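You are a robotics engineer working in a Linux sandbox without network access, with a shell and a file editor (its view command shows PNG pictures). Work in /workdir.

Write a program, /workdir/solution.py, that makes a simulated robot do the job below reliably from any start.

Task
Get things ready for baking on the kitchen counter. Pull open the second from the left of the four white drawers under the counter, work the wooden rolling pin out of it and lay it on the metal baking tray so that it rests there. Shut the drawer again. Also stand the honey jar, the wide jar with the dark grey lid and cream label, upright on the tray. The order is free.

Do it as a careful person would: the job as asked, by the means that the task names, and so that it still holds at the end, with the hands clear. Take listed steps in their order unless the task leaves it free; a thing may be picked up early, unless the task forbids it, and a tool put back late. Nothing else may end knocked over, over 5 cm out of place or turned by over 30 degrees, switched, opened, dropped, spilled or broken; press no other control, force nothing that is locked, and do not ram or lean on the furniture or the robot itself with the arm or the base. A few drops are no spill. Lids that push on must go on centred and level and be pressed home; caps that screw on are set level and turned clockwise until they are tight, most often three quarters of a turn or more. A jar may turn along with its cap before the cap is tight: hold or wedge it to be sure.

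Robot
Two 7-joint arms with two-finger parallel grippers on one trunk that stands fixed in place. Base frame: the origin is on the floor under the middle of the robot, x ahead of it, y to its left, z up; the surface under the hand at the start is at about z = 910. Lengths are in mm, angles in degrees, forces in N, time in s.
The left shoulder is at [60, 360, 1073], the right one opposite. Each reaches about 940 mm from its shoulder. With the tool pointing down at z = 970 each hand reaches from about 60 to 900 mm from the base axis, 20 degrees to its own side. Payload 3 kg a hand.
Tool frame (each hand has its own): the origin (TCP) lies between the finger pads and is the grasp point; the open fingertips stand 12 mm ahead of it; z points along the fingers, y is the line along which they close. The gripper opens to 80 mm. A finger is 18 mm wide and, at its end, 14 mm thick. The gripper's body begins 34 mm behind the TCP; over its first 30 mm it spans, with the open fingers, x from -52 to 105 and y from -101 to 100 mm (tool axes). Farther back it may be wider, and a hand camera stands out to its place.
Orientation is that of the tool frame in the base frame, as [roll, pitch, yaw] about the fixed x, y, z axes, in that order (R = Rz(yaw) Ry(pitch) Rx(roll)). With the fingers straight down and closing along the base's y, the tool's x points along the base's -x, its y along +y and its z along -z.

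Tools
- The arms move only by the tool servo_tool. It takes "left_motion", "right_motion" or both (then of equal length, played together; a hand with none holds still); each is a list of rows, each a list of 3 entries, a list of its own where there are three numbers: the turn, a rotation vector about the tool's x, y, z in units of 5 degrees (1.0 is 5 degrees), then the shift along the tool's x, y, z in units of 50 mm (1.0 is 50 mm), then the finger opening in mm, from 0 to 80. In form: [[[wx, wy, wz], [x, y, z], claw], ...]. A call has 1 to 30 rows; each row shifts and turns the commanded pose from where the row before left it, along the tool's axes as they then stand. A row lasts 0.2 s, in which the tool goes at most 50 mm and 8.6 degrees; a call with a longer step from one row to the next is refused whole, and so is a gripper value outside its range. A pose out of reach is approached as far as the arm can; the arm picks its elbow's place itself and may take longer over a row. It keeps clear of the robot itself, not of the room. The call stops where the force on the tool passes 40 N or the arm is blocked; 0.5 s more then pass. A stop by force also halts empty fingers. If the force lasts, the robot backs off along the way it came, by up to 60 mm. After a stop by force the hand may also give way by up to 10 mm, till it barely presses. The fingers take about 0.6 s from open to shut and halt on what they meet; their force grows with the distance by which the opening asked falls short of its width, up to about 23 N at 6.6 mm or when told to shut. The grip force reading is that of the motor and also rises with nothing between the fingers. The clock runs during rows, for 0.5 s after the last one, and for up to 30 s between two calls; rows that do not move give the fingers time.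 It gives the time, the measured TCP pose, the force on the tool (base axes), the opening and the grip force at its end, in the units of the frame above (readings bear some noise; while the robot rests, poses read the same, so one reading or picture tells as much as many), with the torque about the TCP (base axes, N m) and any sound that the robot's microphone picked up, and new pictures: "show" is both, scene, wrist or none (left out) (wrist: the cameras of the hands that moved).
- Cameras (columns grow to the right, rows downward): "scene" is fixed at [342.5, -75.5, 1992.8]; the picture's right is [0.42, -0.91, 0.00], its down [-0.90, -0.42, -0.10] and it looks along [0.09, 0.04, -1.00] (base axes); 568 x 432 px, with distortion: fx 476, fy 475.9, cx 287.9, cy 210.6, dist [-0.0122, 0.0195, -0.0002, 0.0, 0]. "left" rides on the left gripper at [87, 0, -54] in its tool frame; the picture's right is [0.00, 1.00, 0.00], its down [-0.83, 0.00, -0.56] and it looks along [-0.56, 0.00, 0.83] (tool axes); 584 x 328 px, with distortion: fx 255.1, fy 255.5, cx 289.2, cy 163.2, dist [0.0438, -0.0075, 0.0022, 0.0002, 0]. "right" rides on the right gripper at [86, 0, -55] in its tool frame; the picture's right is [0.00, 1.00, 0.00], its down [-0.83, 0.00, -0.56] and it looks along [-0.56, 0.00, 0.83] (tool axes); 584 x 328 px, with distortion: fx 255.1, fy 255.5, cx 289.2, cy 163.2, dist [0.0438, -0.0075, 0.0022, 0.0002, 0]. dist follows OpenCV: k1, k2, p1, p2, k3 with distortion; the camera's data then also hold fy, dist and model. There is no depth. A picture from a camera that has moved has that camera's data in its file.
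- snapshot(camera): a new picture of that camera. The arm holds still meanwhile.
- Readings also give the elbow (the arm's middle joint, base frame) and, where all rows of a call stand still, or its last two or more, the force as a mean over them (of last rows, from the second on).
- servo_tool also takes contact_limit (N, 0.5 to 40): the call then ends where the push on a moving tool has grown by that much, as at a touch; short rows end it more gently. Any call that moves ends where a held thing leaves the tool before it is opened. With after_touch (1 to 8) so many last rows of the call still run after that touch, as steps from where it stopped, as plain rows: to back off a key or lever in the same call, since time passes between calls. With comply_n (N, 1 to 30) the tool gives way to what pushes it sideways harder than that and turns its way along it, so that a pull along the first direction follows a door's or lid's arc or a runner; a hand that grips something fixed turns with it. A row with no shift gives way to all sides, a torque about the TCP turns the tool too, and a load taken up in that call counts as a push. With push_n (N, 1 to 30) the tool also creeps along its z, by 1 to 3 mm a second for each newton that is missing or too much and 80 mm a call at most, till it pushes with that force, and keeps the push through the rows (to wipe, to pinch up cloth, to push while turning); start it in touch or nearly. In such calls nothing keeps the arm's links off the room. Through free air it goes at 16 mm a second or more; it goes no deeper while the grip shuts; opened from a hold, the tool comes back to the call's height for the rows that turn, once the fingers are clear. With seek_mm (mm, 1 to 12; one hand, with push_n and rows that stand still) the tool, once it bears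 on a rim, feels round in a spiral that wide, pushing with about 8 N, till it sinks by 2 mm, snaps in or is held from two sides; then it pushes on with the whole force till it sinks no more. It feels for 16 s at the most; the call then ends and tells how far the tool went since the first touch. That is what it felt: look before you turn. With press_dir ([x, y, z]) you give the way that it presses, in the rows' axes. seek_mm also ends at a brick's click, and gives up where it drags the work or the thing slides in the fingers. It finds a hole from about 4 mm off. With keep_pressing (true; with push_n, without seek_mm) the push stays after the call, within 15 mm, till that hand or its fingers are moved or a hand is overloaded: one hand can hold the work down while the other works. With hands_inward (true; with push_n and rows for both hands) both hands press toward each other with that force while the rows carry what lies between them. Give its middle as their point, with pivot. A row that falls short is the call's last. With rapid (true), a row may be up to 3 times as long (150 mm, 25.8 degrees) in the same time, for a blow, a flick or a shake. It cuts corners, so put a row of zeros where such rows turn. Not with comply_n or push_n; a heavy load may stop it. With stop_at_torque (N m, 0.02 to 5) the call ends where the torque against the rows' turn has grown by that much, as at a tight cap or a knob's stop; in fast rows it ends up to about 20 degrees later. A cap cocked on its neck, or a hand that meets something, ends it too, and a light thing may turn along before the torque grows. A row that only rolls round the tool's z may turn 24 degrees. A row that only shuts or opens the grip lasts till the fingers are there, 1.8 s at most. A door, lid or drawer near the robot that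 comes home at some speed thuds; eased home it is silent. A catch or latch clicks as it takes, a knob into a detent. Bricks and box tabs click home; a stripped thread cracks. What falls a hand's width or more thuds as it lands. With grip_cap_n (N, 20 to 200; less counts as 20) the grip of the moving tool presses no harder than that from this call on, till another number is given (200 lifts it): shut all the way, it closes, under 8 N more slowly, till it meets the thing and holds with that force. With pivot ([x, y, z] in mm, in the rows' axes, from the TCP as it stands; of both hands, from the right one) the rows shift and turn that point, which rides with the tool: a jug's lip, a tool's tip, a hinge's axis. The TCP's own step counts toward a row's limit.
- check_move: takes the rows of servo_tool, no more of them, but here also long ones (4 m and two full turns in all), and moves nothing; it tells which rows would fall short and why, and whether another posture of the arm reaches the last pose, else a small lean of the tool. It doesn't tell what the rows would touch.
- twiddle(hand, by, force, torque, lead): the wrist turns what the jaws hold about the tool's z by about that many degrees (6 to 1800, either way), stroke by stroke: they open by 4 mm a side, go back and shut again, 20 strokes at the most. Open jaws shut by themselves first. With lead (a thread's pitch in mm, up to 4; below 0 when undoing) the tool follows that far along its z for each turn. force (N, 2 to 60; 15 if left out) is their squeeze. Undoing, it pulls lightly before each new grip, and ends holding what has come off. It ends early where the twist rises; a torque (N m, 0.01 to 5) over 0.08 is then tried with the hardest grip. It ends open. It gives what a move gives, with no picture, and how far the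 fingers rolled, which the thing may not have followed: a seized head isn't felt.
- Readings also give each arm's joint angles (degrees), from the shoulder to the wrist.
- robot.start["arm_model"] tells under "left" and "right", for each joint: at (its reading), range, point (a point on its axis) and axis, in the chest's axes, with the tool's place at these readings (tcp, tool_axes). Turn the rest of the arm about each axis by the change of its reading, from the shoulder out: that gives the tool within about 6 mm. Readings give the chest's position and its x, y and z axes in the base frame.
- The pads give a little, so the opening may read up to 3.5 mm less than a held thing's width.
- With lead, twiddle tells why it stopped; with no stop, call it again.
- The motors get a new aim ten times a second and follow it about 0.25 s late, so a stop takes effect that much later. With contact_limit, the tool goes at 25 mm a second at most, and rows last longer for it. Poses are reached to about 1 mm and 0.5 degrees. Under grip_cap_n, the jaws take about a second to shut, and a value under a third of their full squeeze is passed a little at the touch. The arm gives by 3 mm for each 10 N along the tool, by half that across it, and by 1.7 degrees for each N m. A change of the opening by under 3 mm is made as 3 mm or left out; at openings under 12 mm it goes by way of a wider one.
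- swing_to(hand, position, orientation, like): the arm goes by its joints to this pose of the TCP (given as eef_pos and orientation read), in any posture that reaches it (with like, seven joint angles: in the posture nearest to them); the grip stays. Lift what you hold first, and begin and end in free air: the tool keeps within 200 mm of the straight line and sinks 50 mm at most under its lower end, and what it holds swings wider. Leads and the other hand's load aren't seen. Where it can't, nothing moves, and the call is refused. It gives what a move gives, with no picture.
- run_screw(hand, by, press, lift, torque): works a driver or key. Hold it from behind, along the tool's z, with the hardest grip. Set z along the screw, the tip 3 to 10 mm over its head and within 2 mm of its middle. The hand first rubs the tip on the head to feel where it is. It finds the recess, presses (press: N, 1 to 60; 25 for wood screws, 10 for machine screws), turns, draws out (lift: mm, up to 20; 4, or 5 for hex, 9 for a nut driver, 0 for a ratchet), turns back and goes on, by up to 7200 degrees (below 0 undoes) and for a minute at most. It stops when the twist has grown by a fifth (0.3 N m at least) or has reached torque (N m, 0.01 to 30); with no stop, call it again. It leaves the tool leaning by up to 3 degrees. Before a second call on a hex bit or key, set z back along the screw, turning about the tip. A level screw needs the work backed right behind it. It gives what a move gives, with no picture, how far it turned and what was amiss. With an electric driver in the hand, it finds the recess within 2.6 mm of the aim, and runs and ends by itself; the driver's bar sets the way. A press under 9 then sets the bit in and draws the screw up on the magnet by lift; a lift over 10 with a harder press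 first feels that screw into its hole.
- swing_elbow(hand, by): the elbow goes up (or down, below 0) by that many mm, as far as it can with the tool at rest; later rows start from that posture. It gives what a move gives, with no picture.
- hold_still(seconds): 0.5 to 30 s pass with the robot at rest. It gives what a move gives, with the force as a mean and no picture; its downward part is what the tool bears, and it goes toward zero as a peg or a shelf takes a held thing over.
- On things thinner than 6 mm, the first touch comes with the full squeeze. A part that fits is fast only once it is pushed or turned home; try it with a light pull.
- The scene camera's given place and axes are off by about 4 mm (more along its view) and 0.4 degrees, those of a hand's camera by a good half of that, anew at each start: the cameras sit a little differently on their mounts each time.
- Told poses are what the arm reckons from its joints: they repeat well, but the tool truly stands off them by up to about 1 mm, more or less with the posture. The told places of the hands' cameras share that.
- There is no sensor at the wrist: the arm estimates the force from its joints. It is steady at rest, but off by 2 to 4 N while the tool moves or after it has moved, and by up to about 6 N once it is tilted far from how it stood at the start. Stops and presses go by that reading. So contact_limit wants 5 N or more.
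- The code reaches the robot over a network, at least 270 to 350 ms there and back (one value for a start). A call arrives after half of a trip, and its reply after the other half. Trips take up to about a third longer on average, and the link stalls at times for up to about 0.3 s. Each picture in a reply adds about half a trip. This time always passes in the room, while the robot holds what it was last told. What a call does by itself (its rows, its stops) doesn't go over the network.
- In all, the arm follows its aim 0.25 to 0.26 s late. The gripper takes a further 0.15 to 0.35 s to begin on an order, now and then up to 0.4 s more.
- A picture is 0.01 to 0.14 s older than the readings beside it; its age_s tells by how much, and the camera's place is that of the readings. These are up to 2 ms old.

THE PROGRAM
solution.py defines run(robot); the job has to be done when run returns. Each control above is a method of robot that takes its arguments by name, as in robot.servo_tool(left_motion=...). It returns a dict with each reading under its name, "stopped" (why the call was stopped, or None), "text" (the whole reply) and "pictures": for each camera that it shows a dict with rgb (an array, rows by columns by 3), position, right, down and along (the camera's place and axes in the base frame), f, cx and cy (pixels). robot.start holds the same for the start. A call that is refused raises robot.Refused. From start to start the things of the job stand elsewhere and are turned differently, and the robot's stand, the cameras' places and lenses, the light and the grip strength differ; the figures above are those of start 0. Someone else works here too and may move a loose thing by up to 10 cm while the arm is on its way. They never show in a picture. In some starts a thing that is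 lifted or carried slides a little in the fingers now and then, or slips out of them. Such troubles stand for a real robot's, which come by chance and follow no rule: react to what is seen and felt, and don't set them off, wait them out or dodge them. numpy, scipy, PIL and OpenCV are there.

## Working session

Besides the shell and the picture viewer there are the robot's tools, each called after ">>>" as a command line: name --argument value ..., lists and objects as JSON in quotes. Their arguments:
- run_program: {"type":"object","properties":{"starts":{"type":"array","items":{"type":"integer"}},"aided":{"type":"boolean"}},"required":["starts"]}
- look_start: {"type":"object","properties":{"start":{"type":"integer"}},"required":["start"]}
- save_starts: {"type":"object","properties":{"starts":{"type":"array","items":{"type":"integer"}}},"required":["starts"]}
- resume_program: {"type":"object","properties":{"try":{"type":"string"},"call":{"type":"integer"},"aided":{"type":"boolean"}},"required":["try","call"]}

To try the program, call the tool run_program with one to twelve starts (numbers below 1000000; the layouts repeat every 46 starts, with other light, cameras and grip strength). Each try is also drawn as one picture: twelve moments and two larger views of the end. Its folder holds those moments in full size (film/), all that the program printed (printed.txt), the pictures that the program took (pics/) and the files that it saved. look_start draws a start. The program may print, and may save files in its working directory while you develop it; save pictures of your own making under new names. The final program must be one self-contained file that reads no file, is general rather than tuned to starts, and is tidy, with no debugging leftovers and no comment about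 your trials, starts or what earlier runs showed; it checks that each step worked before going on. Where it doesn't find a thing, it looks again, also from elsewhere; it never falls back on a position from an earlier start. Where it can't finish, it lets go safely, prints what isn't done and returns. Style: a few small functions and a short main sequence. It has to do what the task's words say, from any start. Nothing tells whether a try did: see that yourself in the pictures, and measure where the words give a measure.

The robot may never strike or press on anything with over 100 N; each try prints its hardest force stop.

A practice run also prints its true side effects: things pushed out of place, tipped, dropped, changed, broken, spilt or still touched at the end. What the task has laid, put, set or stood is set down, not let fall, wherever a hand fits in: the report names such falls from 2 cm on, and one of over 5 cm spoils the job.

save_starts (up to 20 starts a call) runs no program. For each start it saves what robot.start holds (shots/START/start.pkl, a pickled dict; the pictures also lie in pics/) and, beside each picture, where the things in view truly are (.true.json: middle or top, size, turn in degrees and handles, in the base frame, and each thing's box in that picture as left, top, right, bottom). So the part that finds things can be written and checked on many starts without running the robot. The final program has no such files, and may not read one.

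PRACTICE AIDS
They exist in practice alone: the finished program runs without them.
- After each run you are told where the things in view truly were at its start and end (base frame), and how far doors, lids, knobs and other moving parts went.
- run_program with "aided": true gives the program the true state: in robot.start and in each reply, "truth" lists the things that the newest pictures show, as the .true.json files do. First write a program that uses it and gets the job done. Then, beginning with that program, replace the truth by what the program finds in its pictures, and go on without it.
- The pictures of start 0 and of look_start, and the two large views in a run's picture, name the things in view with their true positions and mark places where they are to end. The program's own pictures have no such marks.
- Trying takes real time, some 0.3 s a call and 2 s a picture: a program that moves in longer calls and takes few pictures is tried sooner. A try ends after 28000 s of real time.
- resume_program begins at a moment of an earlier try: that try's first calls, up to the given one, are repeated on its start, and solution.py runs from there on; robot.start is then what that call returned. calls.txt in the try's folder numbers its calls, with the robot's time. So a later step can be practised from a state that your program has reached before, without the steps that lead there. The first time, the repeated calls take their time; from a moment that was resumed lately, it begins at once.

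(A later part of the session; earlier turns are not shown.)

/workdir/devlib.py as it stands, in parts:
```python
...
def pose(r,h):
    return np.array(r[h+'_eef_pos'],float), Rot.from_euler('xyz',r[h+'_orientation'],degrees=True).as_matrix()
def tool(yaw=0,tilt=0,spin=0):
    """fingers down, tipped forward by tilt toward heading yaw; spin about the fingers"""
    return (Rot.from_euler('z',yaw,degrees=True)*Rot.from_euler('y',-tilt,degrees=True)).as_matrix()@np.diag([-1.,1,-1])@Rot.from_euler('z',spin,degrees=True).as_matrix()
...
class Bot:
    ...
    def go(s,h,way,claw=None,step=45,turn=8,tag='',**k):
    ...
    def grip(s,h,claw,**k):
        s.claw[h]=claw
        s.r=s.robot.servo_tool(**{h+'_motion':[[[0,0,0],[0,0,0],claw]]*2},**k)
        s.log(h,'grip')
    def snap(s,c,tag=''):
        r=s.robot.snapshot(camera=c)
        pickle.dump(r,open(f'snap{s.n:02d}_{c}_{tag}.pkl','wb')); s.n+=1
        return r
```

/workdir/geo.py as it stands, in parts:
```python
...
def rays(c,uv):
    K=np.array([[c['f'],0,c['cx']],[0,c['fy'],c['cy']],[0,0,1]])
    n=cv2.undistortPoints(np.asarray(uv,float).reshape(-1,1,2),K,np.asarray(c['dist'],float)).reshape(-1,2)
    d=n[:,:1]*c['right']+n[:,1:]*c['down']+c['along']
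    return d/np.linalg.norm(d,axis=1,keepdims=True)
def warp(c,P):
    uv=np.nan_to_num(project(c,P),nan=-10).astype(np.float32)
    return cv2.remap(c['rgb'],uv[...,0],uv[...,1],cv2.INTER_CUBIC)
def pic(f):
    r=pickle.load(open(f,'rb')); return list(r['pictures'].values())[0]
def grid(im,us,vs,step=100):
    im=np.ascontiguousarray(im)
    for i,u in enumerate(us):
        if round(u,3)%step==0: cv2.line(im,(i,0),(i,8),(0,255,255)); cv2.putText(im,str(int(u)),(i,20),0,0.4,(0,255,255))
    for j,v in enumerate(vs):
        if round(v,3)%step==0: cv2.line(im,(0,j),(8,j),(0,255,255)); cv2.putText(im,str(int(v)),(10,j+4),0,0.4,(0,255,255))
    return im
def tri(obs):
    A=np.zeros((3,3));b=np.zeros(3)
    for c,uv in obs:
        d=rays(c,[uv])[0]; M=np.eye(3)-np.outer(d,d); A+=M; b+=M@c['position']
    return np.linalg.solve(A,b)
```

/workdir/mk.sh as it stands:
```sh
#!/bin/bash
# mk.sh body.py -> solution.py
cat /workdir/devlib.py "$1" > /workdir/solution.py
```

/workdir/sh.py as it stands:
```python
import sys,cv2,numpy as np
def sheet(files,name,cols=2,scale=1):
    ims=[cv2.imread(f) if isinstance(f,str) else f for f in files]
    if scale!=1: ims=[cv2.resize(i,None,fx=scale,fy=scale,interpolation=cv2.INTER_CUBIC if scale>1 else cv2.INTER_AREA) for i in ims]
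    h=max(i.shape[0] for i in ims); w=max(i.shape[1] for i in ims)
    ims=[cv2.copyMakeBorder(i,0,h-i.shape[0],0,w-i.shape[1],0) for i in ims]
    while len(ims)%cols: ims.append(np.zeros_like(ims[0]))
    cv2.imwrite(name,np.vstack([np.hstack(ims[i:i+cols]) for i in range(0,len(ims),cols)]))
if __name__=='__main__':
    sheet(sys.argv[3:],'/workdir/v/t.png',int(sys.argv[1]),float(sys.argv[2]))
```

View /workdir/v/t.png

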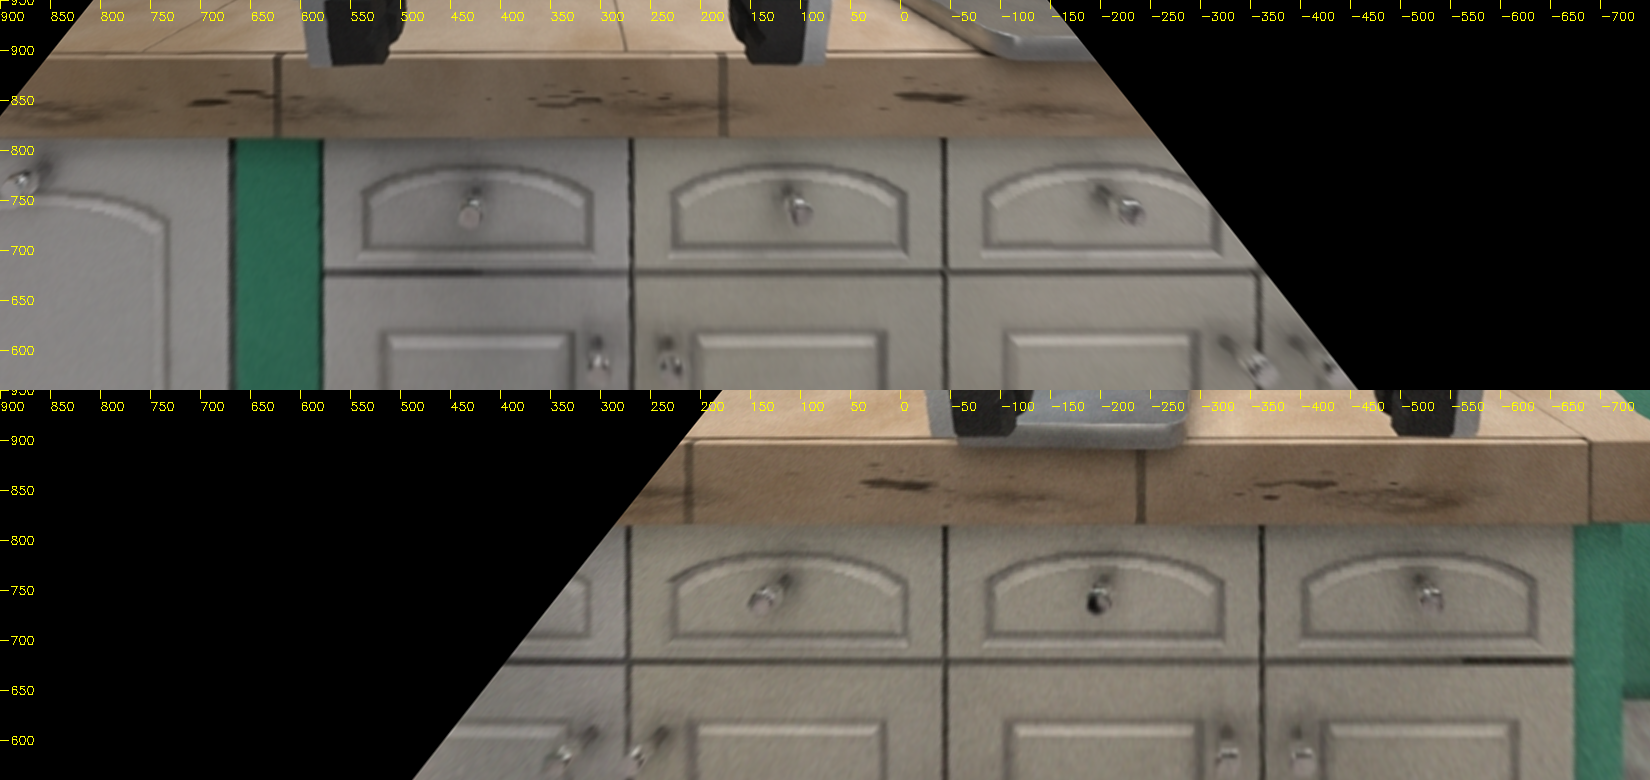

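```bash
cd /workdir; cat > e2.py <<'E'
def truth(r,n):
    for t in r.get('truth',[]):
        if t['name']==n: return t
def run(robot):
    b=Bot(robot)
    d=truth(robot.start,'second counter drawer')
    k=np.array(d['handles'][0]); 
    b.go('left',[((450,520,1200),tool(0,0))])
    T=tool(0,58)
    b.go('right',[((420,-100,1100),tool(0,10)),(k+[-110,0,60],tool(0,45))],claw=50)
    b.snap('right')
    b.go('right',[(k+[-40,0,20],T)],claw=50)
    b.snap('right'); b.snap('scene')
    b.go('right',[(k+[0,0,0],T)],contact_limit=10)
    b.snap('right'); b.snap('scene')
    b.grip('right',0)
    b.snap('right')
    for i in range(1,6):
        r=b.go('right',[(k+[-50*i,0,0],T)],step=15)
        if r['stopped']: break
    b.snap('right'); b.snap('scene')
    b.grip('right',50)
    p,R=pose(b.r,'right')
    b.go('right',[(p+[-20,0,30],T),(p+[-20,0,130],tool(0,30)),(p+[100,0,260],tool(0,0))],claw=50)
    r=b.snap('right'); print(r['truth']); b.snap('scene')
    b.go('right',[(p+[170,0,260],tool(0,-15))],claw=80)
    r=b.snap('right')
E
./mk.sh e2.py
```

```text
(no output)
```

>>> run_program --starts '[2]' --aided true

```text
start 2: the program ran to its end; ended at 35 s after 24 calls; force stops 0; side effects: none; picture: runs/004_start2/film.png
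truly, at the start (base frame, mm): second counter drawer middle [771.0, 112.0, 731.0], slid to 0.0 (shut 0.0, open 370.0); baking tray middle [701.0, -179.0, 922.0], turned -1.0 degrees; jar of honey middle [961.0, -218.0, 962.0], turned -19.0 degrees; rice cooker lever middle [783.0, -512.0, 974.0], slid to -0.0 (shut 0.0, open 16.0); jug of lemonade middle [1043.0, 240.0, 995.0], turned 110.0 degrees; bottle of vanilla essence middle [1000.0, 0.0, 965.0], turned -75.0 degrees
truly, at the end (base frame, mm): second counter drawer middle [583.0, 112.0, 731.0], slid to 188.4 (shut 0.0, open 370.0); rolling pin middle [645.0, 78.0, 724.0], turned -93.0 degrees; baking tray middle [701.0, -179.0, 922.0], turned -1.0 degrees; jar of honey middle [961.0, -218.0, 962.0], turned -19.0 degrees
truly, parts that move: second counter drawer slides from 0 (shut) to 370 (open) mm: 0 at the start, 0 to 225.6 on the way, 188.4 at the end; rice cooker lever slides from 0 (shut) to 16 (open) mm: -0 at the start, -0 to -0 on the way, -0 at the end; third counter drawer slides from 0 (shut) to 370 (open) mm: 0 at the start, 0 to 0 on the way, 0 at the end; first counter drawer slides from 0 (shut) to 370 (open) mm: 0 at the start, 0 to 0 on the way, 0 at the end; second counter door turns from 0 (shut) to 100 (open) degrees: 0 at the start, 0 to 0 on the way, 0 at the end
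3.9, 1203.1] None
 right 9.5 [528.4, 111.6, 780.5] [-179.6, 58.0, -179.7] F [-0.9, 1.6, -0.8] gap 50.0 0.1 q [-70.3, -79.6, 121.2, 115.2, 12.0, -3.0, 79.5] el [19.0, -35.9, 1088.0] None
 right 13.4 [568.1, 111.9, 760.3] [179.6, 58.2, 179.8] F [-1.0, 0.3, -0.3] gap 50.0 0.0 q [-77.2, -83.4, 122.0, 107.9, 12.0, -3.9, 79.4] el [58.0, -33.0, 1065.9] None
grip right 16.2 [568.0, 112.3, 760.5] [179.5, 58.2, 179.8] F [-0.2, 0.7, -0.6] gap 25.5 28.6 q [-77.2, -83.4, 122.0, 107.9, 12.0, -3.9, 79.4] el [58.0, -33.0, 1065.9] None
 right 18.4 [518.6, 112.4, 760.5] [179.6, 58.1, 179.8] F [1.7, 5.2, -0.9] gap 25.5 29.1 q [-69.2, -82.3, 122.2, 114.7, 14.0, -3.4, 81.0] el [12.1, -36.9, 1072.0] None
 right 20.1 [467.8, 112.5, 760.3] [179.8, 58.1, 179.9] F [1.6, 3.7, 3.0] gap 25.5 29.2 q [-61.0, -81.5, 122.4, 120.4, 15.9, -1.6, 82.8] el [-34.0, -46.8, 1075.9] None
 right 21.8 [417.8, 112.5, 760.4] [180.0, 58.0, 179.8] F [2.0, 6.2, 2.5] gap 25.5 28.9 q [-52.8, -80.7, 122.5, 125.0, 17.7, 1.5, 84.9] el [-77.9, -64.1, 1080.0] None
 right 23.8 [368.0, 112.4, 760.5] [-179.8, 58.0, 179.9] F [1.6, 7.2, 1.9] gap 25.5 29.3 q [-46.0, -77.8, 122.1, 129.2, 8.5, 4.6, 95.5] el [-110.9, -83.0, 1097.0] None
 right 25.8 [342.4, 112.5, 760.5] [-179.6, 57.9, -179.9] F [1.8, 6.7, 0.3] gap 25.5 28.6 q [-45.0, -72.7, 121.1, 130.5, -12.9, 6.9, 113.5] el [-112.8, -88.1, 1126.0] None
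grip right 29.4 [342.4, 112.5, 760.5] [-179.6, 57.9, -179.9] F [0.7, 1.1, -1.8] gap 49.5 0.0 q [-45.0, -72.7, 121.1, 130.5, -12.9, 6.9, 113.5] el [-112.1, -88.1, 1126.0] None
 right 30.6 [340.9, 112.2, 762.7] [-179.5, 57.9, -179.4] F [0.4, 1.0, -1.1] gap 49.5 0.1 q [-44.5, -72.6, 120.8, 131.0, -13.0, 6.4, 113.3] el [-114.1, -88.9, 1126.8] None
[{'name': 'second counter drawer', 'centre': [545.0, 112.0, 731.0], 'handles': [[343.0, 112.0, 760.0]], 'moves': 'slides', 'axis': [-1.0, 0.0, 0.0], 'now': 225.6, 'shut_open': [0.0, 370.0]}, {'name': 'rolling pin', 'centre': [610.0, 78.0, 724.0], 'size': [46.0, 360.0, 46.0], 'yaw': -93.0, 'tilt': 21, 'foot_top_z': [694.0, 754.0]}, {'name': 'baking tray', 'centre': [701.0, -179.0, 922.0], 'size': [300.0, 220.0, 25.0], 'yaw': -1.0, 'tilt': 0, 'foot_top_z': [910.0, 935.0]}, {'name': 'jar of honey', 'centre': [961.0, -218.0, 962.0], 'size': [68.0, 68.0, 105.0], 'yaw': -19.0, 'tilt': 0, 'foot_top_z': [910.0, 1015.0]}]
 right 34.8 [513.1, 113.8, 1020.2] [179.9, -15.2, -179.9] F [0.1, 0.0, 1.4] gap 79.5 0.1 q [-105.6, -34.8, 138.7, 83.6, 31.3, 83.7, 28.4] el [174.7, -152.0, 1297.1] None
```

```bash
cd /workdir; cat runs/004_start2/printed.txt | head -3; ls runs/004_start2/pics/*.png; python3 sh.py 3 1 $(ls runs/004_start2/pics/*.png | sed -n '4,20p')
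```

```text
 left 3.3 [450.5, 518.9, 1200.1] [-179.9, 0.1, -179.9] F [-0.2, -1.1, 0.4] gap 80.0 0.0 q [-3.9, -26.0, -14.8, 125.2, -6.4, 80.1, -16.2] el [-7.9, 375.9, 1392.2] None
 right 7.7 [457.7, 112.3, 819.4] [179.9, 44.9, 179.8] F [-0.8, 1.4, -1.0] gap 50.0 0.1 q [-67.1, -57.7, 124.4, 125.7, 7.4, 2.0, 72.0] el [8.7, -63.9, 1203.1] None
 right 9.5 [528.4, 111.6, 780.5] [-179.6, 58.0, -179.7] F [-0.9, 1.6, -0.8] gap 50.0 0.1 q [-70.3, -79.6, 121.2, 115.2, 12.0, -3.0, 79.5] el [19.0, -35.9, 1088.0] None
runs/004_start2/pics/000_left.png
runs/004_start2/pics/000_right.png
runs/004_start2/pics/000_scene.png
runs/004_start2/pics/004_right.png
runs/004_start2/pics/006_right.png
runs/004_start2/pics/007_scene.png
runs/004_start2/pics/009_right.png
runs/004_start2/pics/010_scene.png
runs/004_start2/pics/012_right.png
runs/004_start2/pics/020_right.png
runs/004_start2/pics/021_scene.png
runs/004_start2/pics/024_right.png
runs/004_start2/pics/025_scene.png
runs/004_start2/pics/027_right.png
```

View /workdir/v/t.png

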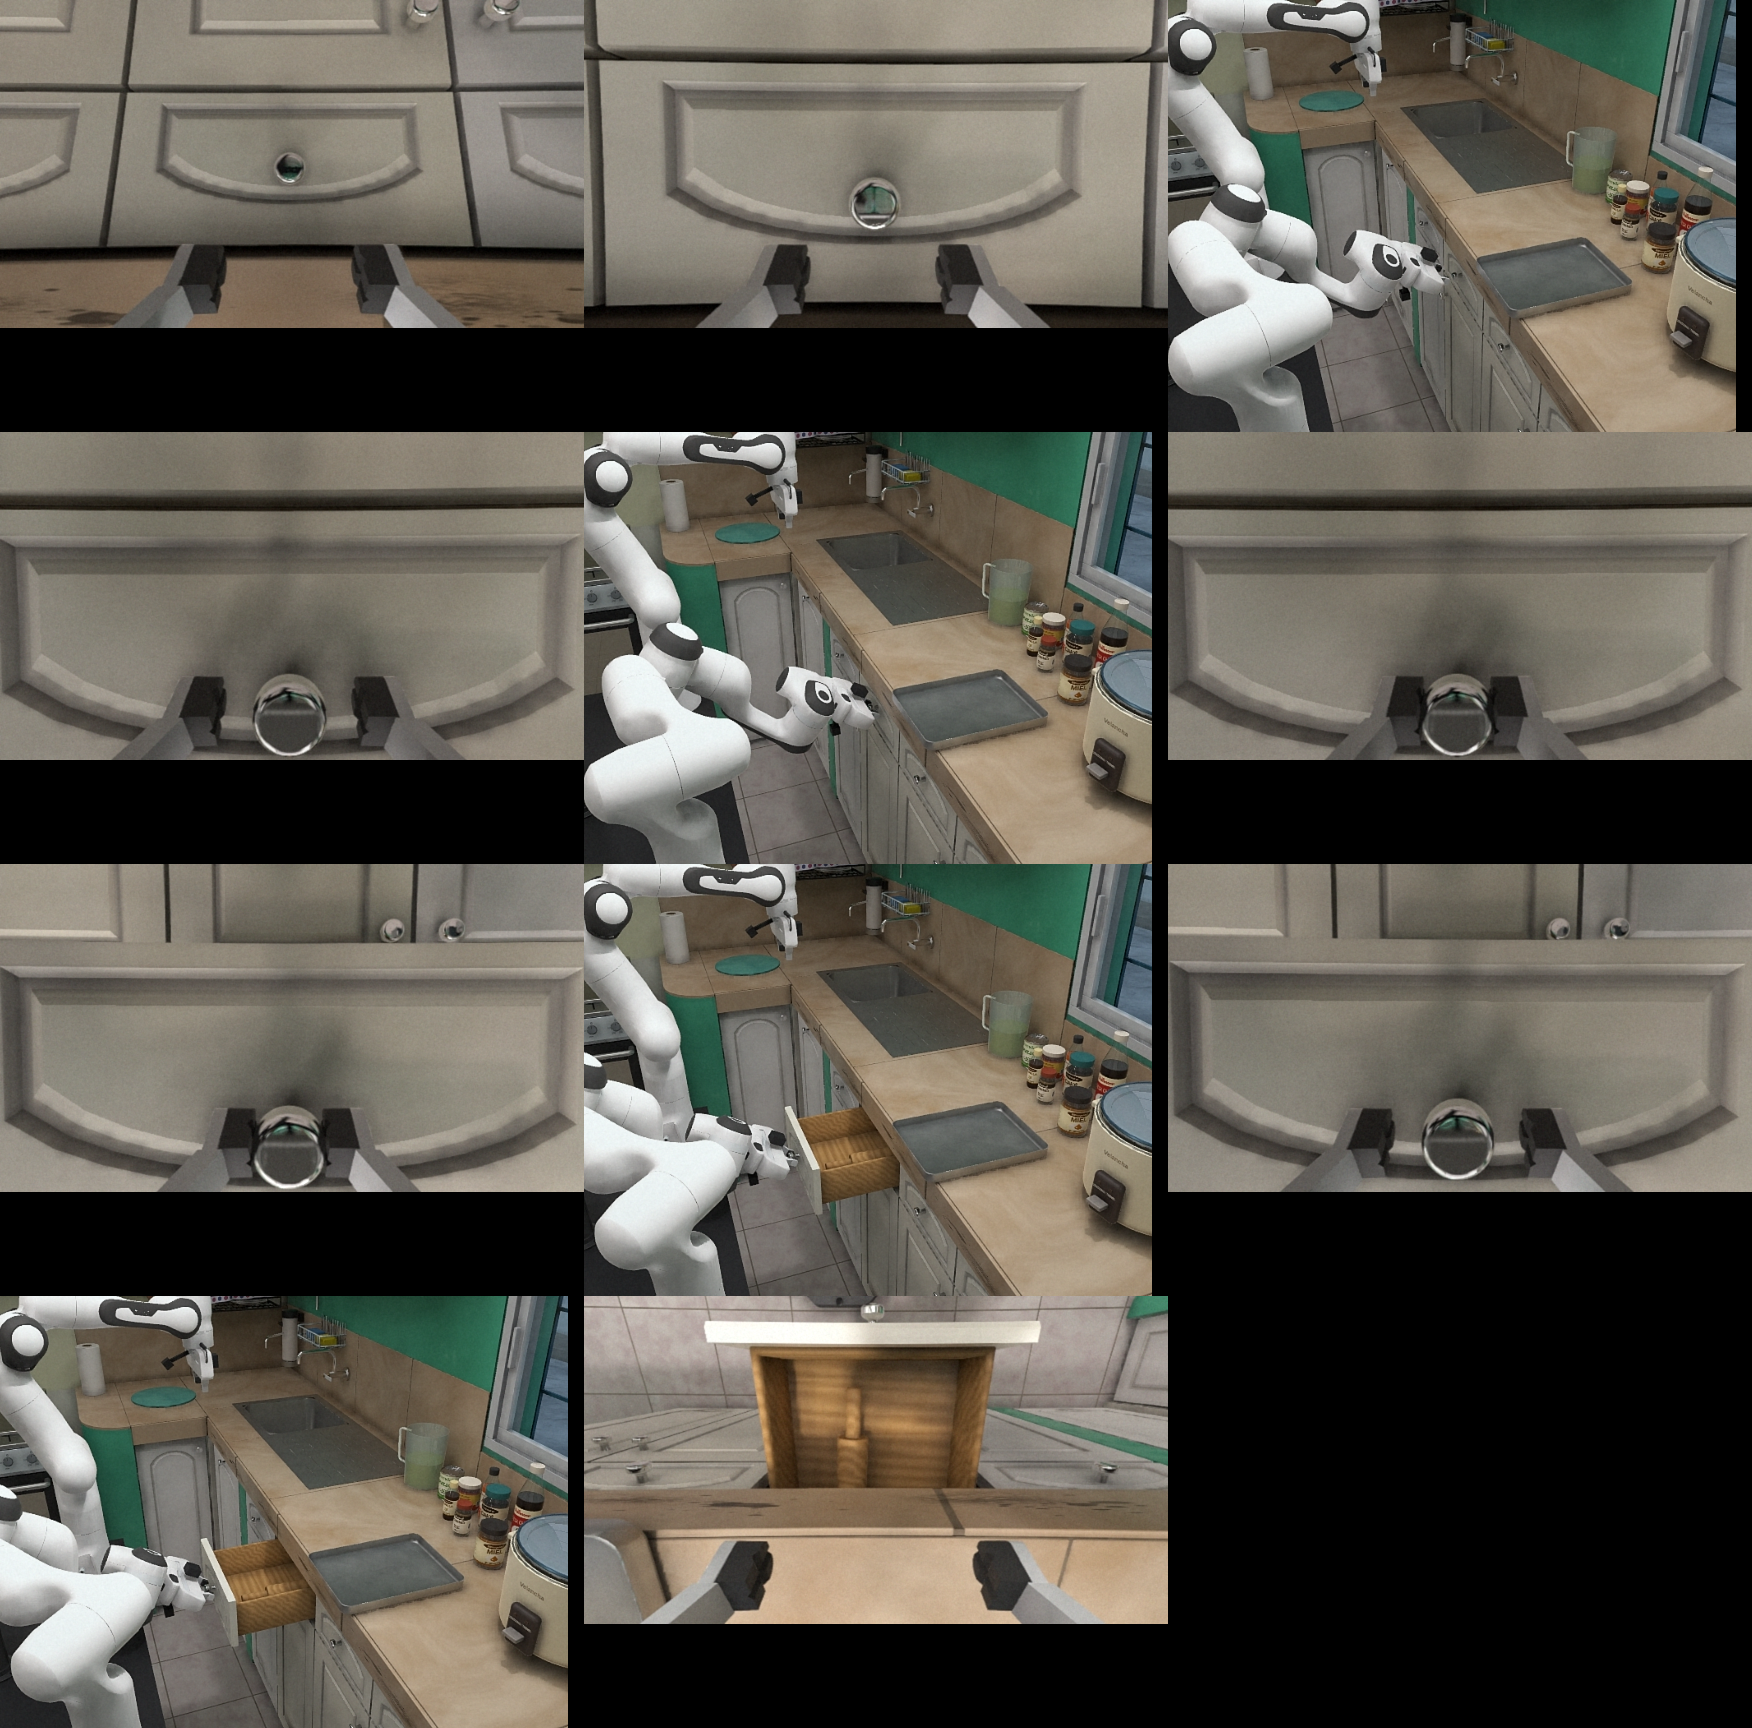

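```bash
cd /workdir; ls runs/004_start2/*.pkl; python3 -c "
from geo import *
import glob
fs=sorted(glob.glob('runs/004_start2/*.pkl'))
c=pic(fs[-1]); print(c['position'])
a=cv2.resize(c['rgb'][0:240,100:480,::-1],None,fx=2.5,fy=2.5,interpolation=cv2.INTER_CUBIC)
s=pic(fs[-2])
b=cv2.resize(s['rgb'][200:380,60:340,::-1],None,fx=3,fy=3,interpolation=cv2.INTER_CUBIC)
d=pickle.load(open('shots/0/start.pkl','rb'))['pictures']['scene']
ys=np.arange(600,-600,-1.25);xs=np.arange(400,-300,-1.25)
Y,X=np.meshgrid(ys,xs)
e=grid(warp(d,np.stack([X,Y,X*0+740],-1))[...,::-1],ys,xs,50)
from sh import sheet
sheet([a,b,e],'v/t.png',2)
"
```

```text
runs/004_start2/snap00_right_.pkl
runs/004_start2/snap01_right_.pkl
runs/004_start2/snap02_scene_.pkl
runs/004_start2/snap03_right_.pkl
runs/004_start2/snap04_scene_.pkl
runs/004_start2/snap05_right_.pkl
runs/004_start2/snap06_right_.pkl
runs/004_start2/snap07_scene_.pkl
runs/004_start2/snap08_right_.pkl
runs/004_start2/snap09_scene_.pkl
runs/004_start2/snap10_right_.pkl
[ 443.5  112.6 1095.2]
```

View /workdir/v/t.png

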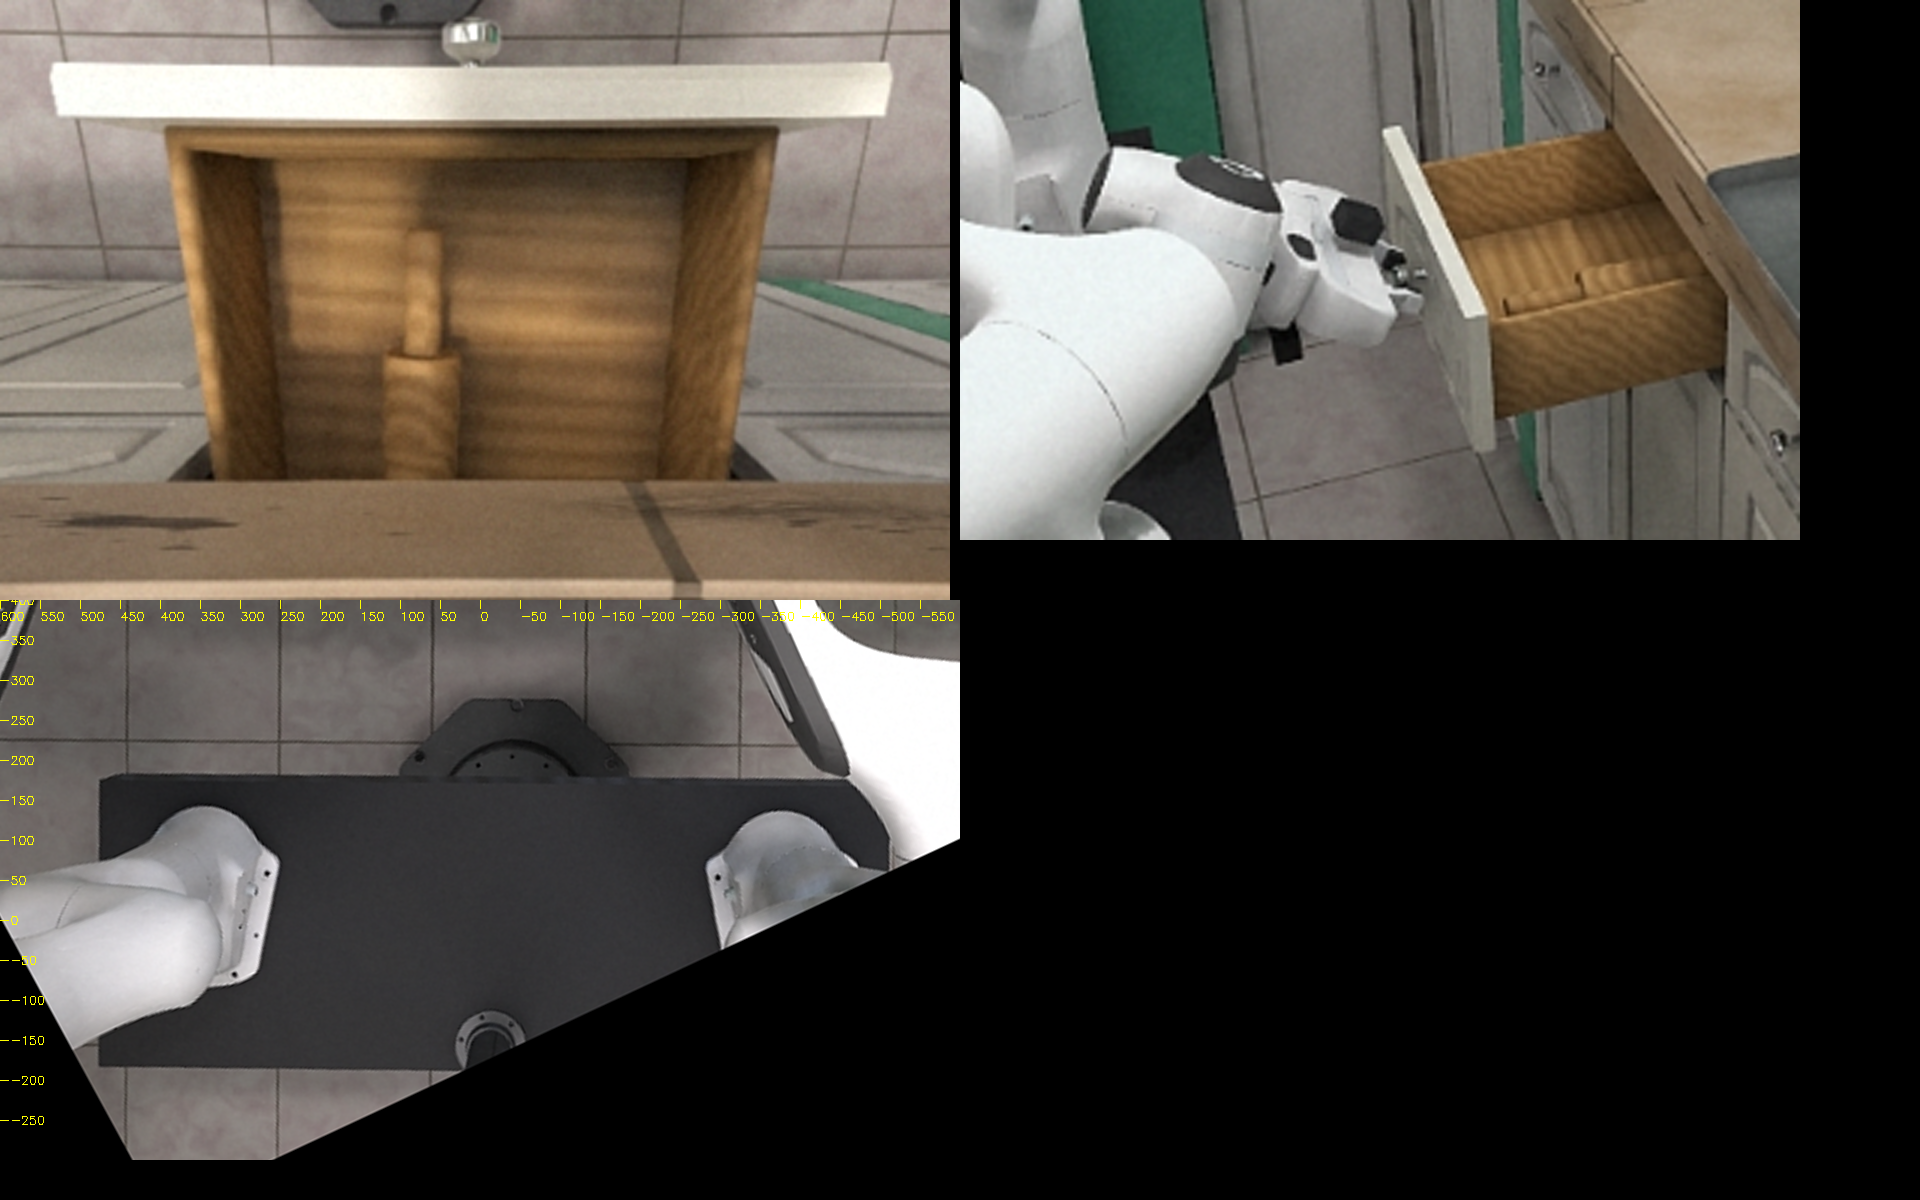

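```bash
cd /workdir; python3 -c "
from geo import *
import glob
fs=sorted(glob.glob('runs/004_start2/*.pkl'))
c=dict(pic(fs[-1])); s=dict(pic(fs[-2]))
c['position']=c['position']-[568-188.4,112.5,0]; s['position']=s['position']-[568-225.6,112.5,0]
A=lambda u,v:(100+(u+.5)/2.5-.5,(v+.5)/2.5-.5)
B=lambda u,v:(60+(u-960+.5)/3-.5,200+(v+.5)/3-.5)
def onz(c,uv,z):
    d=rays(c,[uv])[0]; return (c['position']+d*(z-c['position'][2])/d[2]).round(1)
def on(c,uv,ax,val):
    d=rays(c,[uv])[0]; return (c['position']+d*(val-c['position'][ax])/d[ax]).round(1)
print('front top right back',tri([(c,A(55,116)),(s,B(1487,316))]))
print('front top left back',tri([(c,A(886,116)),(s,B(1401,127))]))
print('front top right front',tri([(c,A(53,64)),(s,B(1468,317))]))
print('box top right',tri([(c,A(166,127)),(s,B(1491,322))]))
print('box top left',tri([(c,A(779,127)),(s,B(1421,163))]))
print('floor front left',onz(c,A(686,158),701),'right',onz(c,A(258,158),701), onz(c,A(660,475),701),onz(c,A(287,475),701))
for z in (790,795,800,805): print(z,onz(c,A(166,127),z),onz(c,A(779,127),z),onz(c,A(190,152),z),onz(c,A(755,150),z))
print('knob',[onz(c,A(*p),760) for p in [(443,40),(501,40),(472,18),(472,60)]])
print('pin',[onz(c,A(*p),724) for p in [(407,232),(441,232),(405,355),(441,355),(384,358),(460,358),(386,475),(458,475)]])
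print('counter',onz(c,A(470,482),835),onz(c,A(470,578),910))
k=pic(fs[1]); print(k['position'])
for p in [(300,61),(300,304),(20,305),(563,305),(13,62),(565,62)]: print(on(k,p,0,592))
"
```

```text
front top right back [  39.27269903 -162.08136405  819.31763384]
front top left back [ 41.26160333 164.08160315 809.3540284 ]
front top right front [  23.03577661 -158.65046236  820.0762992 ]
box top right [  44.64772435 -133.91047298  790.7782247 ]
box top left [ 47.0105062  130.23718051 788.15183698]
floor front left [ 48.2 121.7 701. ] right [  48.2 -122.8  701. ] [246.8 126.1 701. ] [ 246.7 -125.6  701. ]
790 [  39.7 -133.1  790. ] [ 39.7 132.8 790. ] [  49.6 -124.4  790. ] [ 48.8 123.9 790. ]
795 [  40.1 -130.9  795. ] [ 40.1 130.6 795. ] [  49.8 -122.3  795. ] [ 49.  121.9 795. ]
800 [  40.5 -128.7  800. ] [ 40.5 128.4 800. ] [  50.  -120.3  800. ] [ 49.3 119.8 800. ]
805 [  40.9 -126.5  805. ] [ 40.9 126.2 805. ] [  50.3 -118.2  805. ] [ 49.5 117.8 805. ]
knob [array([ 2.00e-01, -1.38e+01,  7.60e+02]), array([2.00e-01, 1.29e+01, 7.60e+02]), array([-8.4e+00, -4.0e-01,  7.6e+02]), array([ 8.3e+00, -4.0e-01,  7.6e+02])]
pin [array([ 87., -37., 724.]), array([ 87., -18., 724.]), array([157.8, -40.7, 724. ]), array([157.8, -19.2, 724. ]), array([159.6, -53.3, 724. ]), array([159.6,  -7.8, 724. ]), array([236.3, -55.5, 724. ]), array([236.3,  -9.6, 724. ])]
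counter [188.2  -1.4 835. ] [187.8  -1.  910. ]
[435.6 111.3 736.6]
[592. 118. 681.]
[592.  118.8 829.2]
[592.  -48.5 827.2]
[592.  276.2 826.2]
[592.  -48.6 684.1]
[592.  272.2 682.5]
```

```bash
cd /workdir; cat > kin.py <<'E'
import numpy as np, pickle
from scipy.spatial.transform import Rotation as Rot
from devlib import tool
AM=pickle.load(open('/workdir/shots/0/start.pkl','rb'))['arm_model']
def rot(a,t):
    a=a/np.linalg.norm(a);K=np.array([[0,-a[2],a[1]],[a[2],0,-a[0]],[-a[1],a[0],0]]);return np.eye(3)+np.sin(t)*K+(1-np.cos(t))*K@K
def fk(h,q):
    m=AM[h];R=np.eye(3);t=np.array([0,0,1073.]);P=[];A=[]
    for i in range(7):
        p=np.array(m['point'][i]);a=np.array(m['axis'][i])
        P.append(R@p+t);A.append(R@a)
        Q=rot(a,np.radians(q[i]-m['at'][i]));t=t+R@(p-Q@p);R=R@Q
    return R@np.array(m['tcp'])+t,R@np.array(m['tool_axes']).T,np.array(P),np.array(A)
def ik(h,p,R,q0,fix=None,it=60):
    q=np.array(q0,float);lo,hi=np.array(AM[h]['range']).T
    for _ in range(it):
        t,S,P,A=fk(h,q)
        e=np.r_[p-t,200*Rot.from_matrix(R@S.T).as_rotvec()]
        if np.linalg.norm(e)<0.3: return q
        J=np.r_[np.cross(A,t-P).T,200*A.T]
        if fix is not None: J[:,fix]=0
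        d=np.degrees(J.T@np.linalg.solve(J@J.T+100*np.eye(6),e))
        q=np.clip(q+d*min(1,20/np.abs(d).max()),lo,hi)
    return None
def margin(h,q):
    lo,hi=np.array(AM[h]['range']).T
    return np.minimum(q-lo,hi-q).min()
def sols(h,p,R,n=30,seed=0):
    rng=np.random.default_rng(seed);lo,hi=np.array(AM[h]['range']).T;out=[]
    for _ in range(n):
        q=ik(h,np.array(p,float),R,lo+(hi-lo)*(0.15+0.7*rng.random(7)))
        if q is not None: out.append(q)
    return out
if __name__=='__main__':
    np.set_printoptions(precision=0,suppress=True,linewidth=150)
    print(fk('right',[-77.2, -83.4, 122.0, 107.9, 12.0, -3.9, 79.4])[::2])
    for name,k,yaw in [('a',(468,163),0),('b',(468,13),0),('c',(518,212),0),('d',(605,128),45),('e',(517,-287),-45)]:
        u=np.array([np.cos(np.radians(yaw)),np.sin(np.radians(yaw)),0])
        for h in ('left','right'):
            for s in (0,140):
                S=sols(h,np.r_[k,760]-u*s,tool(yaw,55),40)
                S.sort(key=lambda q:-margin(h,q))
                print(name,h,s,len(S))
                for q in S[:2]:
                    P=fk(h,q)[2];print('     ',q,round(margin(h,q)),'el',P[3],'wr',P[4])
E
python3 kin.py
```

```text
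(array([569., 112., 761.]), array([[  60., -360., 1073.],
       [  60., -360., 1073.],
       [ -10.,  -54., 1109.],
       [  58.,  -33., 1066.],
       [ 384.,   25.,  856.],
       [ 384.,   25.,  856.],
       [ 483.,  112.,  813.]]))
a left 0 16
      [  43.   27.   -9.  146. -143.   46. -182.] 21 el [ 225.  223. 1319.] wr [349. 166. 951.]
      [  40.   26.   -6.  146. -143.   47. -183.] 21 el [ 230.  230. 1320.] wr [349. 168. 951.]
a left 140 19
      [ 113.   36.  -48.  158. -127.   34. -157.] 16 el [  25.  122. 1294.] wr [205. 128. 945.]
      [ 105.   32.  -42.  159. -126.   39. -162.] 15 el [  58.  136. 1311.] wr [206. 136. 947.]
a right 0 16
      [114.  78. -57. 112.   5.   5.  88.] 21 el [  -8.  -41. 1095.] wr [297.  75. 877.]
      [-68. -75. 123. 111. -11.   5. 101.] 18 el [   5.  -41. 1113.] wr [308.  76. 892.]
a right 140 15
      [-46. -74. 123. 123.   3.  12.  99.] 20 el [-110.  -85. 1119.] wr [166.  76. 890.]
      [-46. -74. 123. 123.   3.  12.  99.] 20 el [-109.  -84. 1119.] wr [166.  76. 890.]
b left 0 29
      [  95.   48.  -46.  126. -116.   19. -179.] 30 el [  97.   84. 1243.] wr [349.  11. 951.]
      [  88.   43.  -39.  127. -116.   24. -183.] 26 el [ 120.   99. 1259.] wr [349.  18. 951.]
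b left 140 29
      [-39. -74. 136. 142.  77.  -7.  40.] 25 el [-153.  114. 1102.] wr [120.  69. 823.]
      [ 110.   37.  -41.  142. -100.   30. -185.] 24 el [  31.  115. 1287.] wr [209.  20. 951.]
b right 0 28
      [  94.   48.  -44.  123. -110.   19. -185.] 24 el [  98.  -82. 1240.] wr [349.   5. 950.]
      [  87.   44.  -37.  124. -111.   25. -189.] 20 el [ 123.  -98. 1257.] wr [348.  -0. 950.]
b right 140 30
      [-38. -72. 129. 147.  28.  -6.  83.] 27 el [-148. -112. 1120.] wr [152. -74. 869.]
      [ 108.   38.  -39.  138.  -96.   31. -189.] 20 el [  33. -112. 1284.] wr [208.  -1. 950.]
c left 0 10
      [  29.   28.   -6.  142. -154.   45. -182.] 10 el [ 257.  261. 1314.] wr [399. 216. 951.]
      [  35.   28.  -11.  142. -154.   44. -180.] 10 el [ 250.  245. 1313.] wr [399. 211. 951.]
c left 140 20
      [ 105.   41.  -50.  157. -144.   36. -145.] 17 el [  57.  103. 1275.] wr [250. 161. 938.]
      [ 103.   40.  -49.  158. -144.   37. -147.] 16 el [  65.  108. 1280.] wr [250. 164. 939.]
c right 0 14
      [-78. -78. 125.  95.  -9.  12.  96.] 21 el [  61.  -34. 1095.] wr [354. 124. 886.]
      [-79. -76. 126.  95. -15.  12. 100.] 19 el [  67.  -35. 1102.] wr [357. 125. 891.]
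c right 140 16
      [124.  76. -57. 110.   1.  16.  96.] 23 el [ -58.  -57. 1104.] wr [214. 125. 887.]
      [-58. -74. 124. 109.  -6.  16. 102.] 17 el [ -49.  -55. 1116.] wr [219. 126. 893.]
d left 0 14
      [ 95.  76. -58. 119.  12.  20.  95.] 23 el [ 103.   38. 1105.] wr [426.  73. 885.]
      [ 96.  78. -59. 119.  16.  20.  92.] 21 el [  97.   36. 1096.] wr [424.  71. 881.]
d left 140 21
      [-68. -77. 121. 118.  17.  34. 100.] 19 el [   8.   39. 1105.] wr [331. -24. 891.]
      [-69. -76. 121. 118.  15.  34. 101.] 18 el [  10.   39. 1109.] wr [331. -23. 892.]
d right 0 18
      [  85.   70.  -47.   93.  156.   28. -112.] 8 el [ 146.  -50. 1131.] wr [441.  79. 906.]
      [ -13.   84.   60.   92. -156.   26.   89.] 8 el [ 387. -360. 1065.] wr [547. -55. 878.]
d right 140 0
e left 0 34
      [ 92.  82. -46.  66. 145.   6. -88.] 17 el [ 111.   38. 1061.] wr [ 334. -228.  877.]
      [ 89.  80. -43.  65. 147.   4. -95.] 17 el [ 121.   39. 1068.] wr [ 338. -232.  884.]
e left 140 13
      [  -0.   70.   56.  114. -158.   48.  113.] 6 el [ 373.  293. 1138.] wr [369. -25. 907.]
      [  61.   43.   -4.  108. -158.   27. -190.] 6 el [ 198.  120. 1246.] wr [344. -93. 950.]
e right 0 22
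      [ 96.  72. -52. 147.  21.  -6.  88.] 27 el [  93.  -39. 1123.] wr [ 333. -228.  876.]
      [ 96.  74. -49. 144.  44.  -5.  68.] 25 el [  88.  -37. 1110.] wr [ 326. -212.  852.]
e right 140 29
      [126.  75. -52. 149.  42.  17.  85.] 24 el [ -76.  -65. 1107.] wr [ 233. -127.  873.]
      [130.  80. -52. 148.  52.  21.  78.] 19 el [ -94.  -72. 1081.] wr [ 230. -122.  864.]
```

```bash
cd /workdir; cat >> devlib.py <<'E'
def truth(r,n):
    for t in r.get('truth',[]):
        if t['name']==n: return t
def long_rows(p,R,way,claw):
    out=[]
    for q,S in way:
        q=np.array(q,float)
        out.append([list(np.degrees(Rot.from_matrix(R.T@S).as_rotvec())/5),list(R.T@(q-p)/50),claw]); p,R=q,S
    return out
def rx(a): return Rot.from_euler('x',a,degrees=True).as_matrix()
def rz(a): return Rot.from_euler('z',a,degrees=True).as_matrix()
def ry(a): return Rot.from_euler('y',a,degrees=True).as_matrix()
E
cat > e3.py <<'E'
def run(robot):
    b=Bot(robot)
    d=truth(robot.start,'second counter drawer')
    k=np.array(d['handles'][0]); u=-np.array(d['axis']); u/=np.linalg.norm(u); yaw=np.degrees(np.arctan2(u[1],u[0]))
    b.go('left',[((330,600,1250),tool(30,0))]); b.go('right',[((330,-600,1250),tool(-30,0))])
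    print('K',k,yaw)
    first=True
    for h,sg in (('right',1),('left',-1)):
        p,R=pose(b.r,h)
        for th in (56,68):
          for psi in (-30,0,30,60):
            T=rz(yaw)@rx(sg*psi)@tool(0,th)
            T0=rz(yaw)@rx(sg*psi/2)@tool(0,th/2)
            way=[(k-u*90+[0,0,380],tool(yaw,0)),(k-u*90+[0,0,200],T0),(k-u*80+[0,0,40],T),(k-u*40,T),(k,T)]+[(k-u*s,T) for s in range(25,301,25)]
            r=robot.check_move(**{h+'_motion':long_rows(p,R,way,50)})
            if first: print(r); first=False
            print(h,th,psi,r['text'][:330].replace('\n',' | '))
E
./mk.sh e3.py
```

```text
(no output)
```

>>> run_program --starts '[0]' --aided true

```text
start 0: the program ran to its end; ended at 12 s after 18 calls; force stops 0; side effects: none; picture: runs/005_start0/film.png
truly, at the start (base frame, mm): second counter drawer middle [671.0, 163.0, 731.0], slid to 0.0 (shut 0.0, open 370.0); baking tray middle [623.0, 52.0, 922.0], turned -44.0 degrees; jar of honey middle [864.0, -160.0, 962.0], turned 19.0 degrees; rice cooker lid middle [840.0, -440.0, 1135.0], turned -90.0 degrees; rice cooker lever middle [683.0, -462.0, 974.0], slid to -0.0 (shut 0.0, open 16.0); rice cooker pot middle [840.0, -440.0, 1033.0], turned -90.0 degrees; rice cooker middle [834.0, -441.0, 1005.0], turned -82.0 degrees; jug of lemonade middle [943.0, 290.0, 995.0], turned 110.0 degrees
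truly, at the end (base frame, mm): second counter drawer middle [671.0, 163.0, 731.0], slid to 0.0 (shut 0.0, open 370.0); baking tray middle [623.0, 52.0, 922.0], turned -44.0 degrees; jar of honey middle [864.0, -160.0, 962.0], turned 19.0 degrees
truly, parts that move: second counter drawer slides from 0 (shut) to 370 (open) mm: 0 at the start, 0 to 0 on the way, 0 at the end; rice cooker lever slides from 0 (shut) to 16 (open) mm: -0 at the start, -0 to -0 on the way, -0 at the end
 here)
right 68 0 right hand would fall short: row 9, 10, 11, 12, 13, 14, 15, 16, 17 (row 9: the arm would meet the robot's body; short by 8.0 mm and 0.0 degrees; no clear posture reaches the last pose from here)
right 68 30 right hand would fall short: row 3, 4, 7, 8, 9, 10, 11, 12, 13, 14, 15, 16, 17 (row 3: the arm would meet the robot's body; short by 27.0 mm and 6.0 degrees; no clear posture reaches the last pose from here)
right 68 60 right hand would fall short: row 3, 4, 5, 6, 7, 8, 9, 10, 11, 12, 13, 14, 15, 16, 17 (row 3: the arm would meet the robot's body; short by 36.0 mm and 11.0 degrees; no clear posture reaches the last pose from here)
left 56 -30 left hand would fall short: row 13, 14, 15, 16, 17 (row 13: the arm would meet the robot's body; short by 19.0 mm and 0.0 degrees; no clear posture reaches the last pose from here)
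left 56 0 left hand would fall short: row 5, 6, 13, 14, 15, 16, 17 (row 5: the arm would meet the robot's body; short by 42.0 mm and 0.0 degrees; no clear posture reaches the last pose from here; it does with the tool turned by [0.0, 30.0, 0.0] degrees about the base axes)
left 56 30 left hand would fall short: row 3, 4, 5, 6, 7, 8, 9, 10, 11, 12, 13, 14, 15, 16, 17 (row 3: joint 2, 5 at its end (1 is at the shoulder); short by 32.0 mm and 6.0 degrees; no clear posture reaches the last pose from here)
left 56 60 left hand would fall short: row 3, 4, 5, 6, 7, 8, 9, 10, 11, 12, 13, 14, 15, 16, 17 (row 3: joint 5 at its end (1 is at the shoulder); short by 83.0 mm and 21.0 degrees; no clear posture reaches the last pose from here)
left 68 -30 left hand would fall short: row 4, 5, 6, 7, 8, 11, 12, 13, 14, 15, 16, 17 (row 4: the arm would meet the robot's body; short by 53.0 mm and 0.0 degrees; no clear posture reaches the last pose from here)
left 68 0 left hand would fall short: row 4, 5, 6, 7, 8, 9, 10, 11, 12, 13, 14, 15, 16, 17 (row 4: joint 2, 5 at its end (1 is at the shoulder); short by 39.0 mm and 0.0 degrees; no clear posture reaches the last pose from here)
left 68 30 left hand would fall short: row 3, 4, 5, 6, 7, 8, 9, 10, 11, 12, 13, 14, 15, 16, 17 (row 3: joint 2, 5 at its end (1 is at the shoulder); short by 42.0 mm and 9.0 degrees; no clear posture reaches the last pose from here)
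left 68 60 left hand would fall short: row 3, 4, 5, 6, 7, 8, 9, 10, 11, 12, 13, 14, 15, 16, 17 (row 3: joint 5 at its end (1 is at the shoulder); short by 103.0 mm and 29.0 degrees; no clear posture reaches the last pose from here)
```

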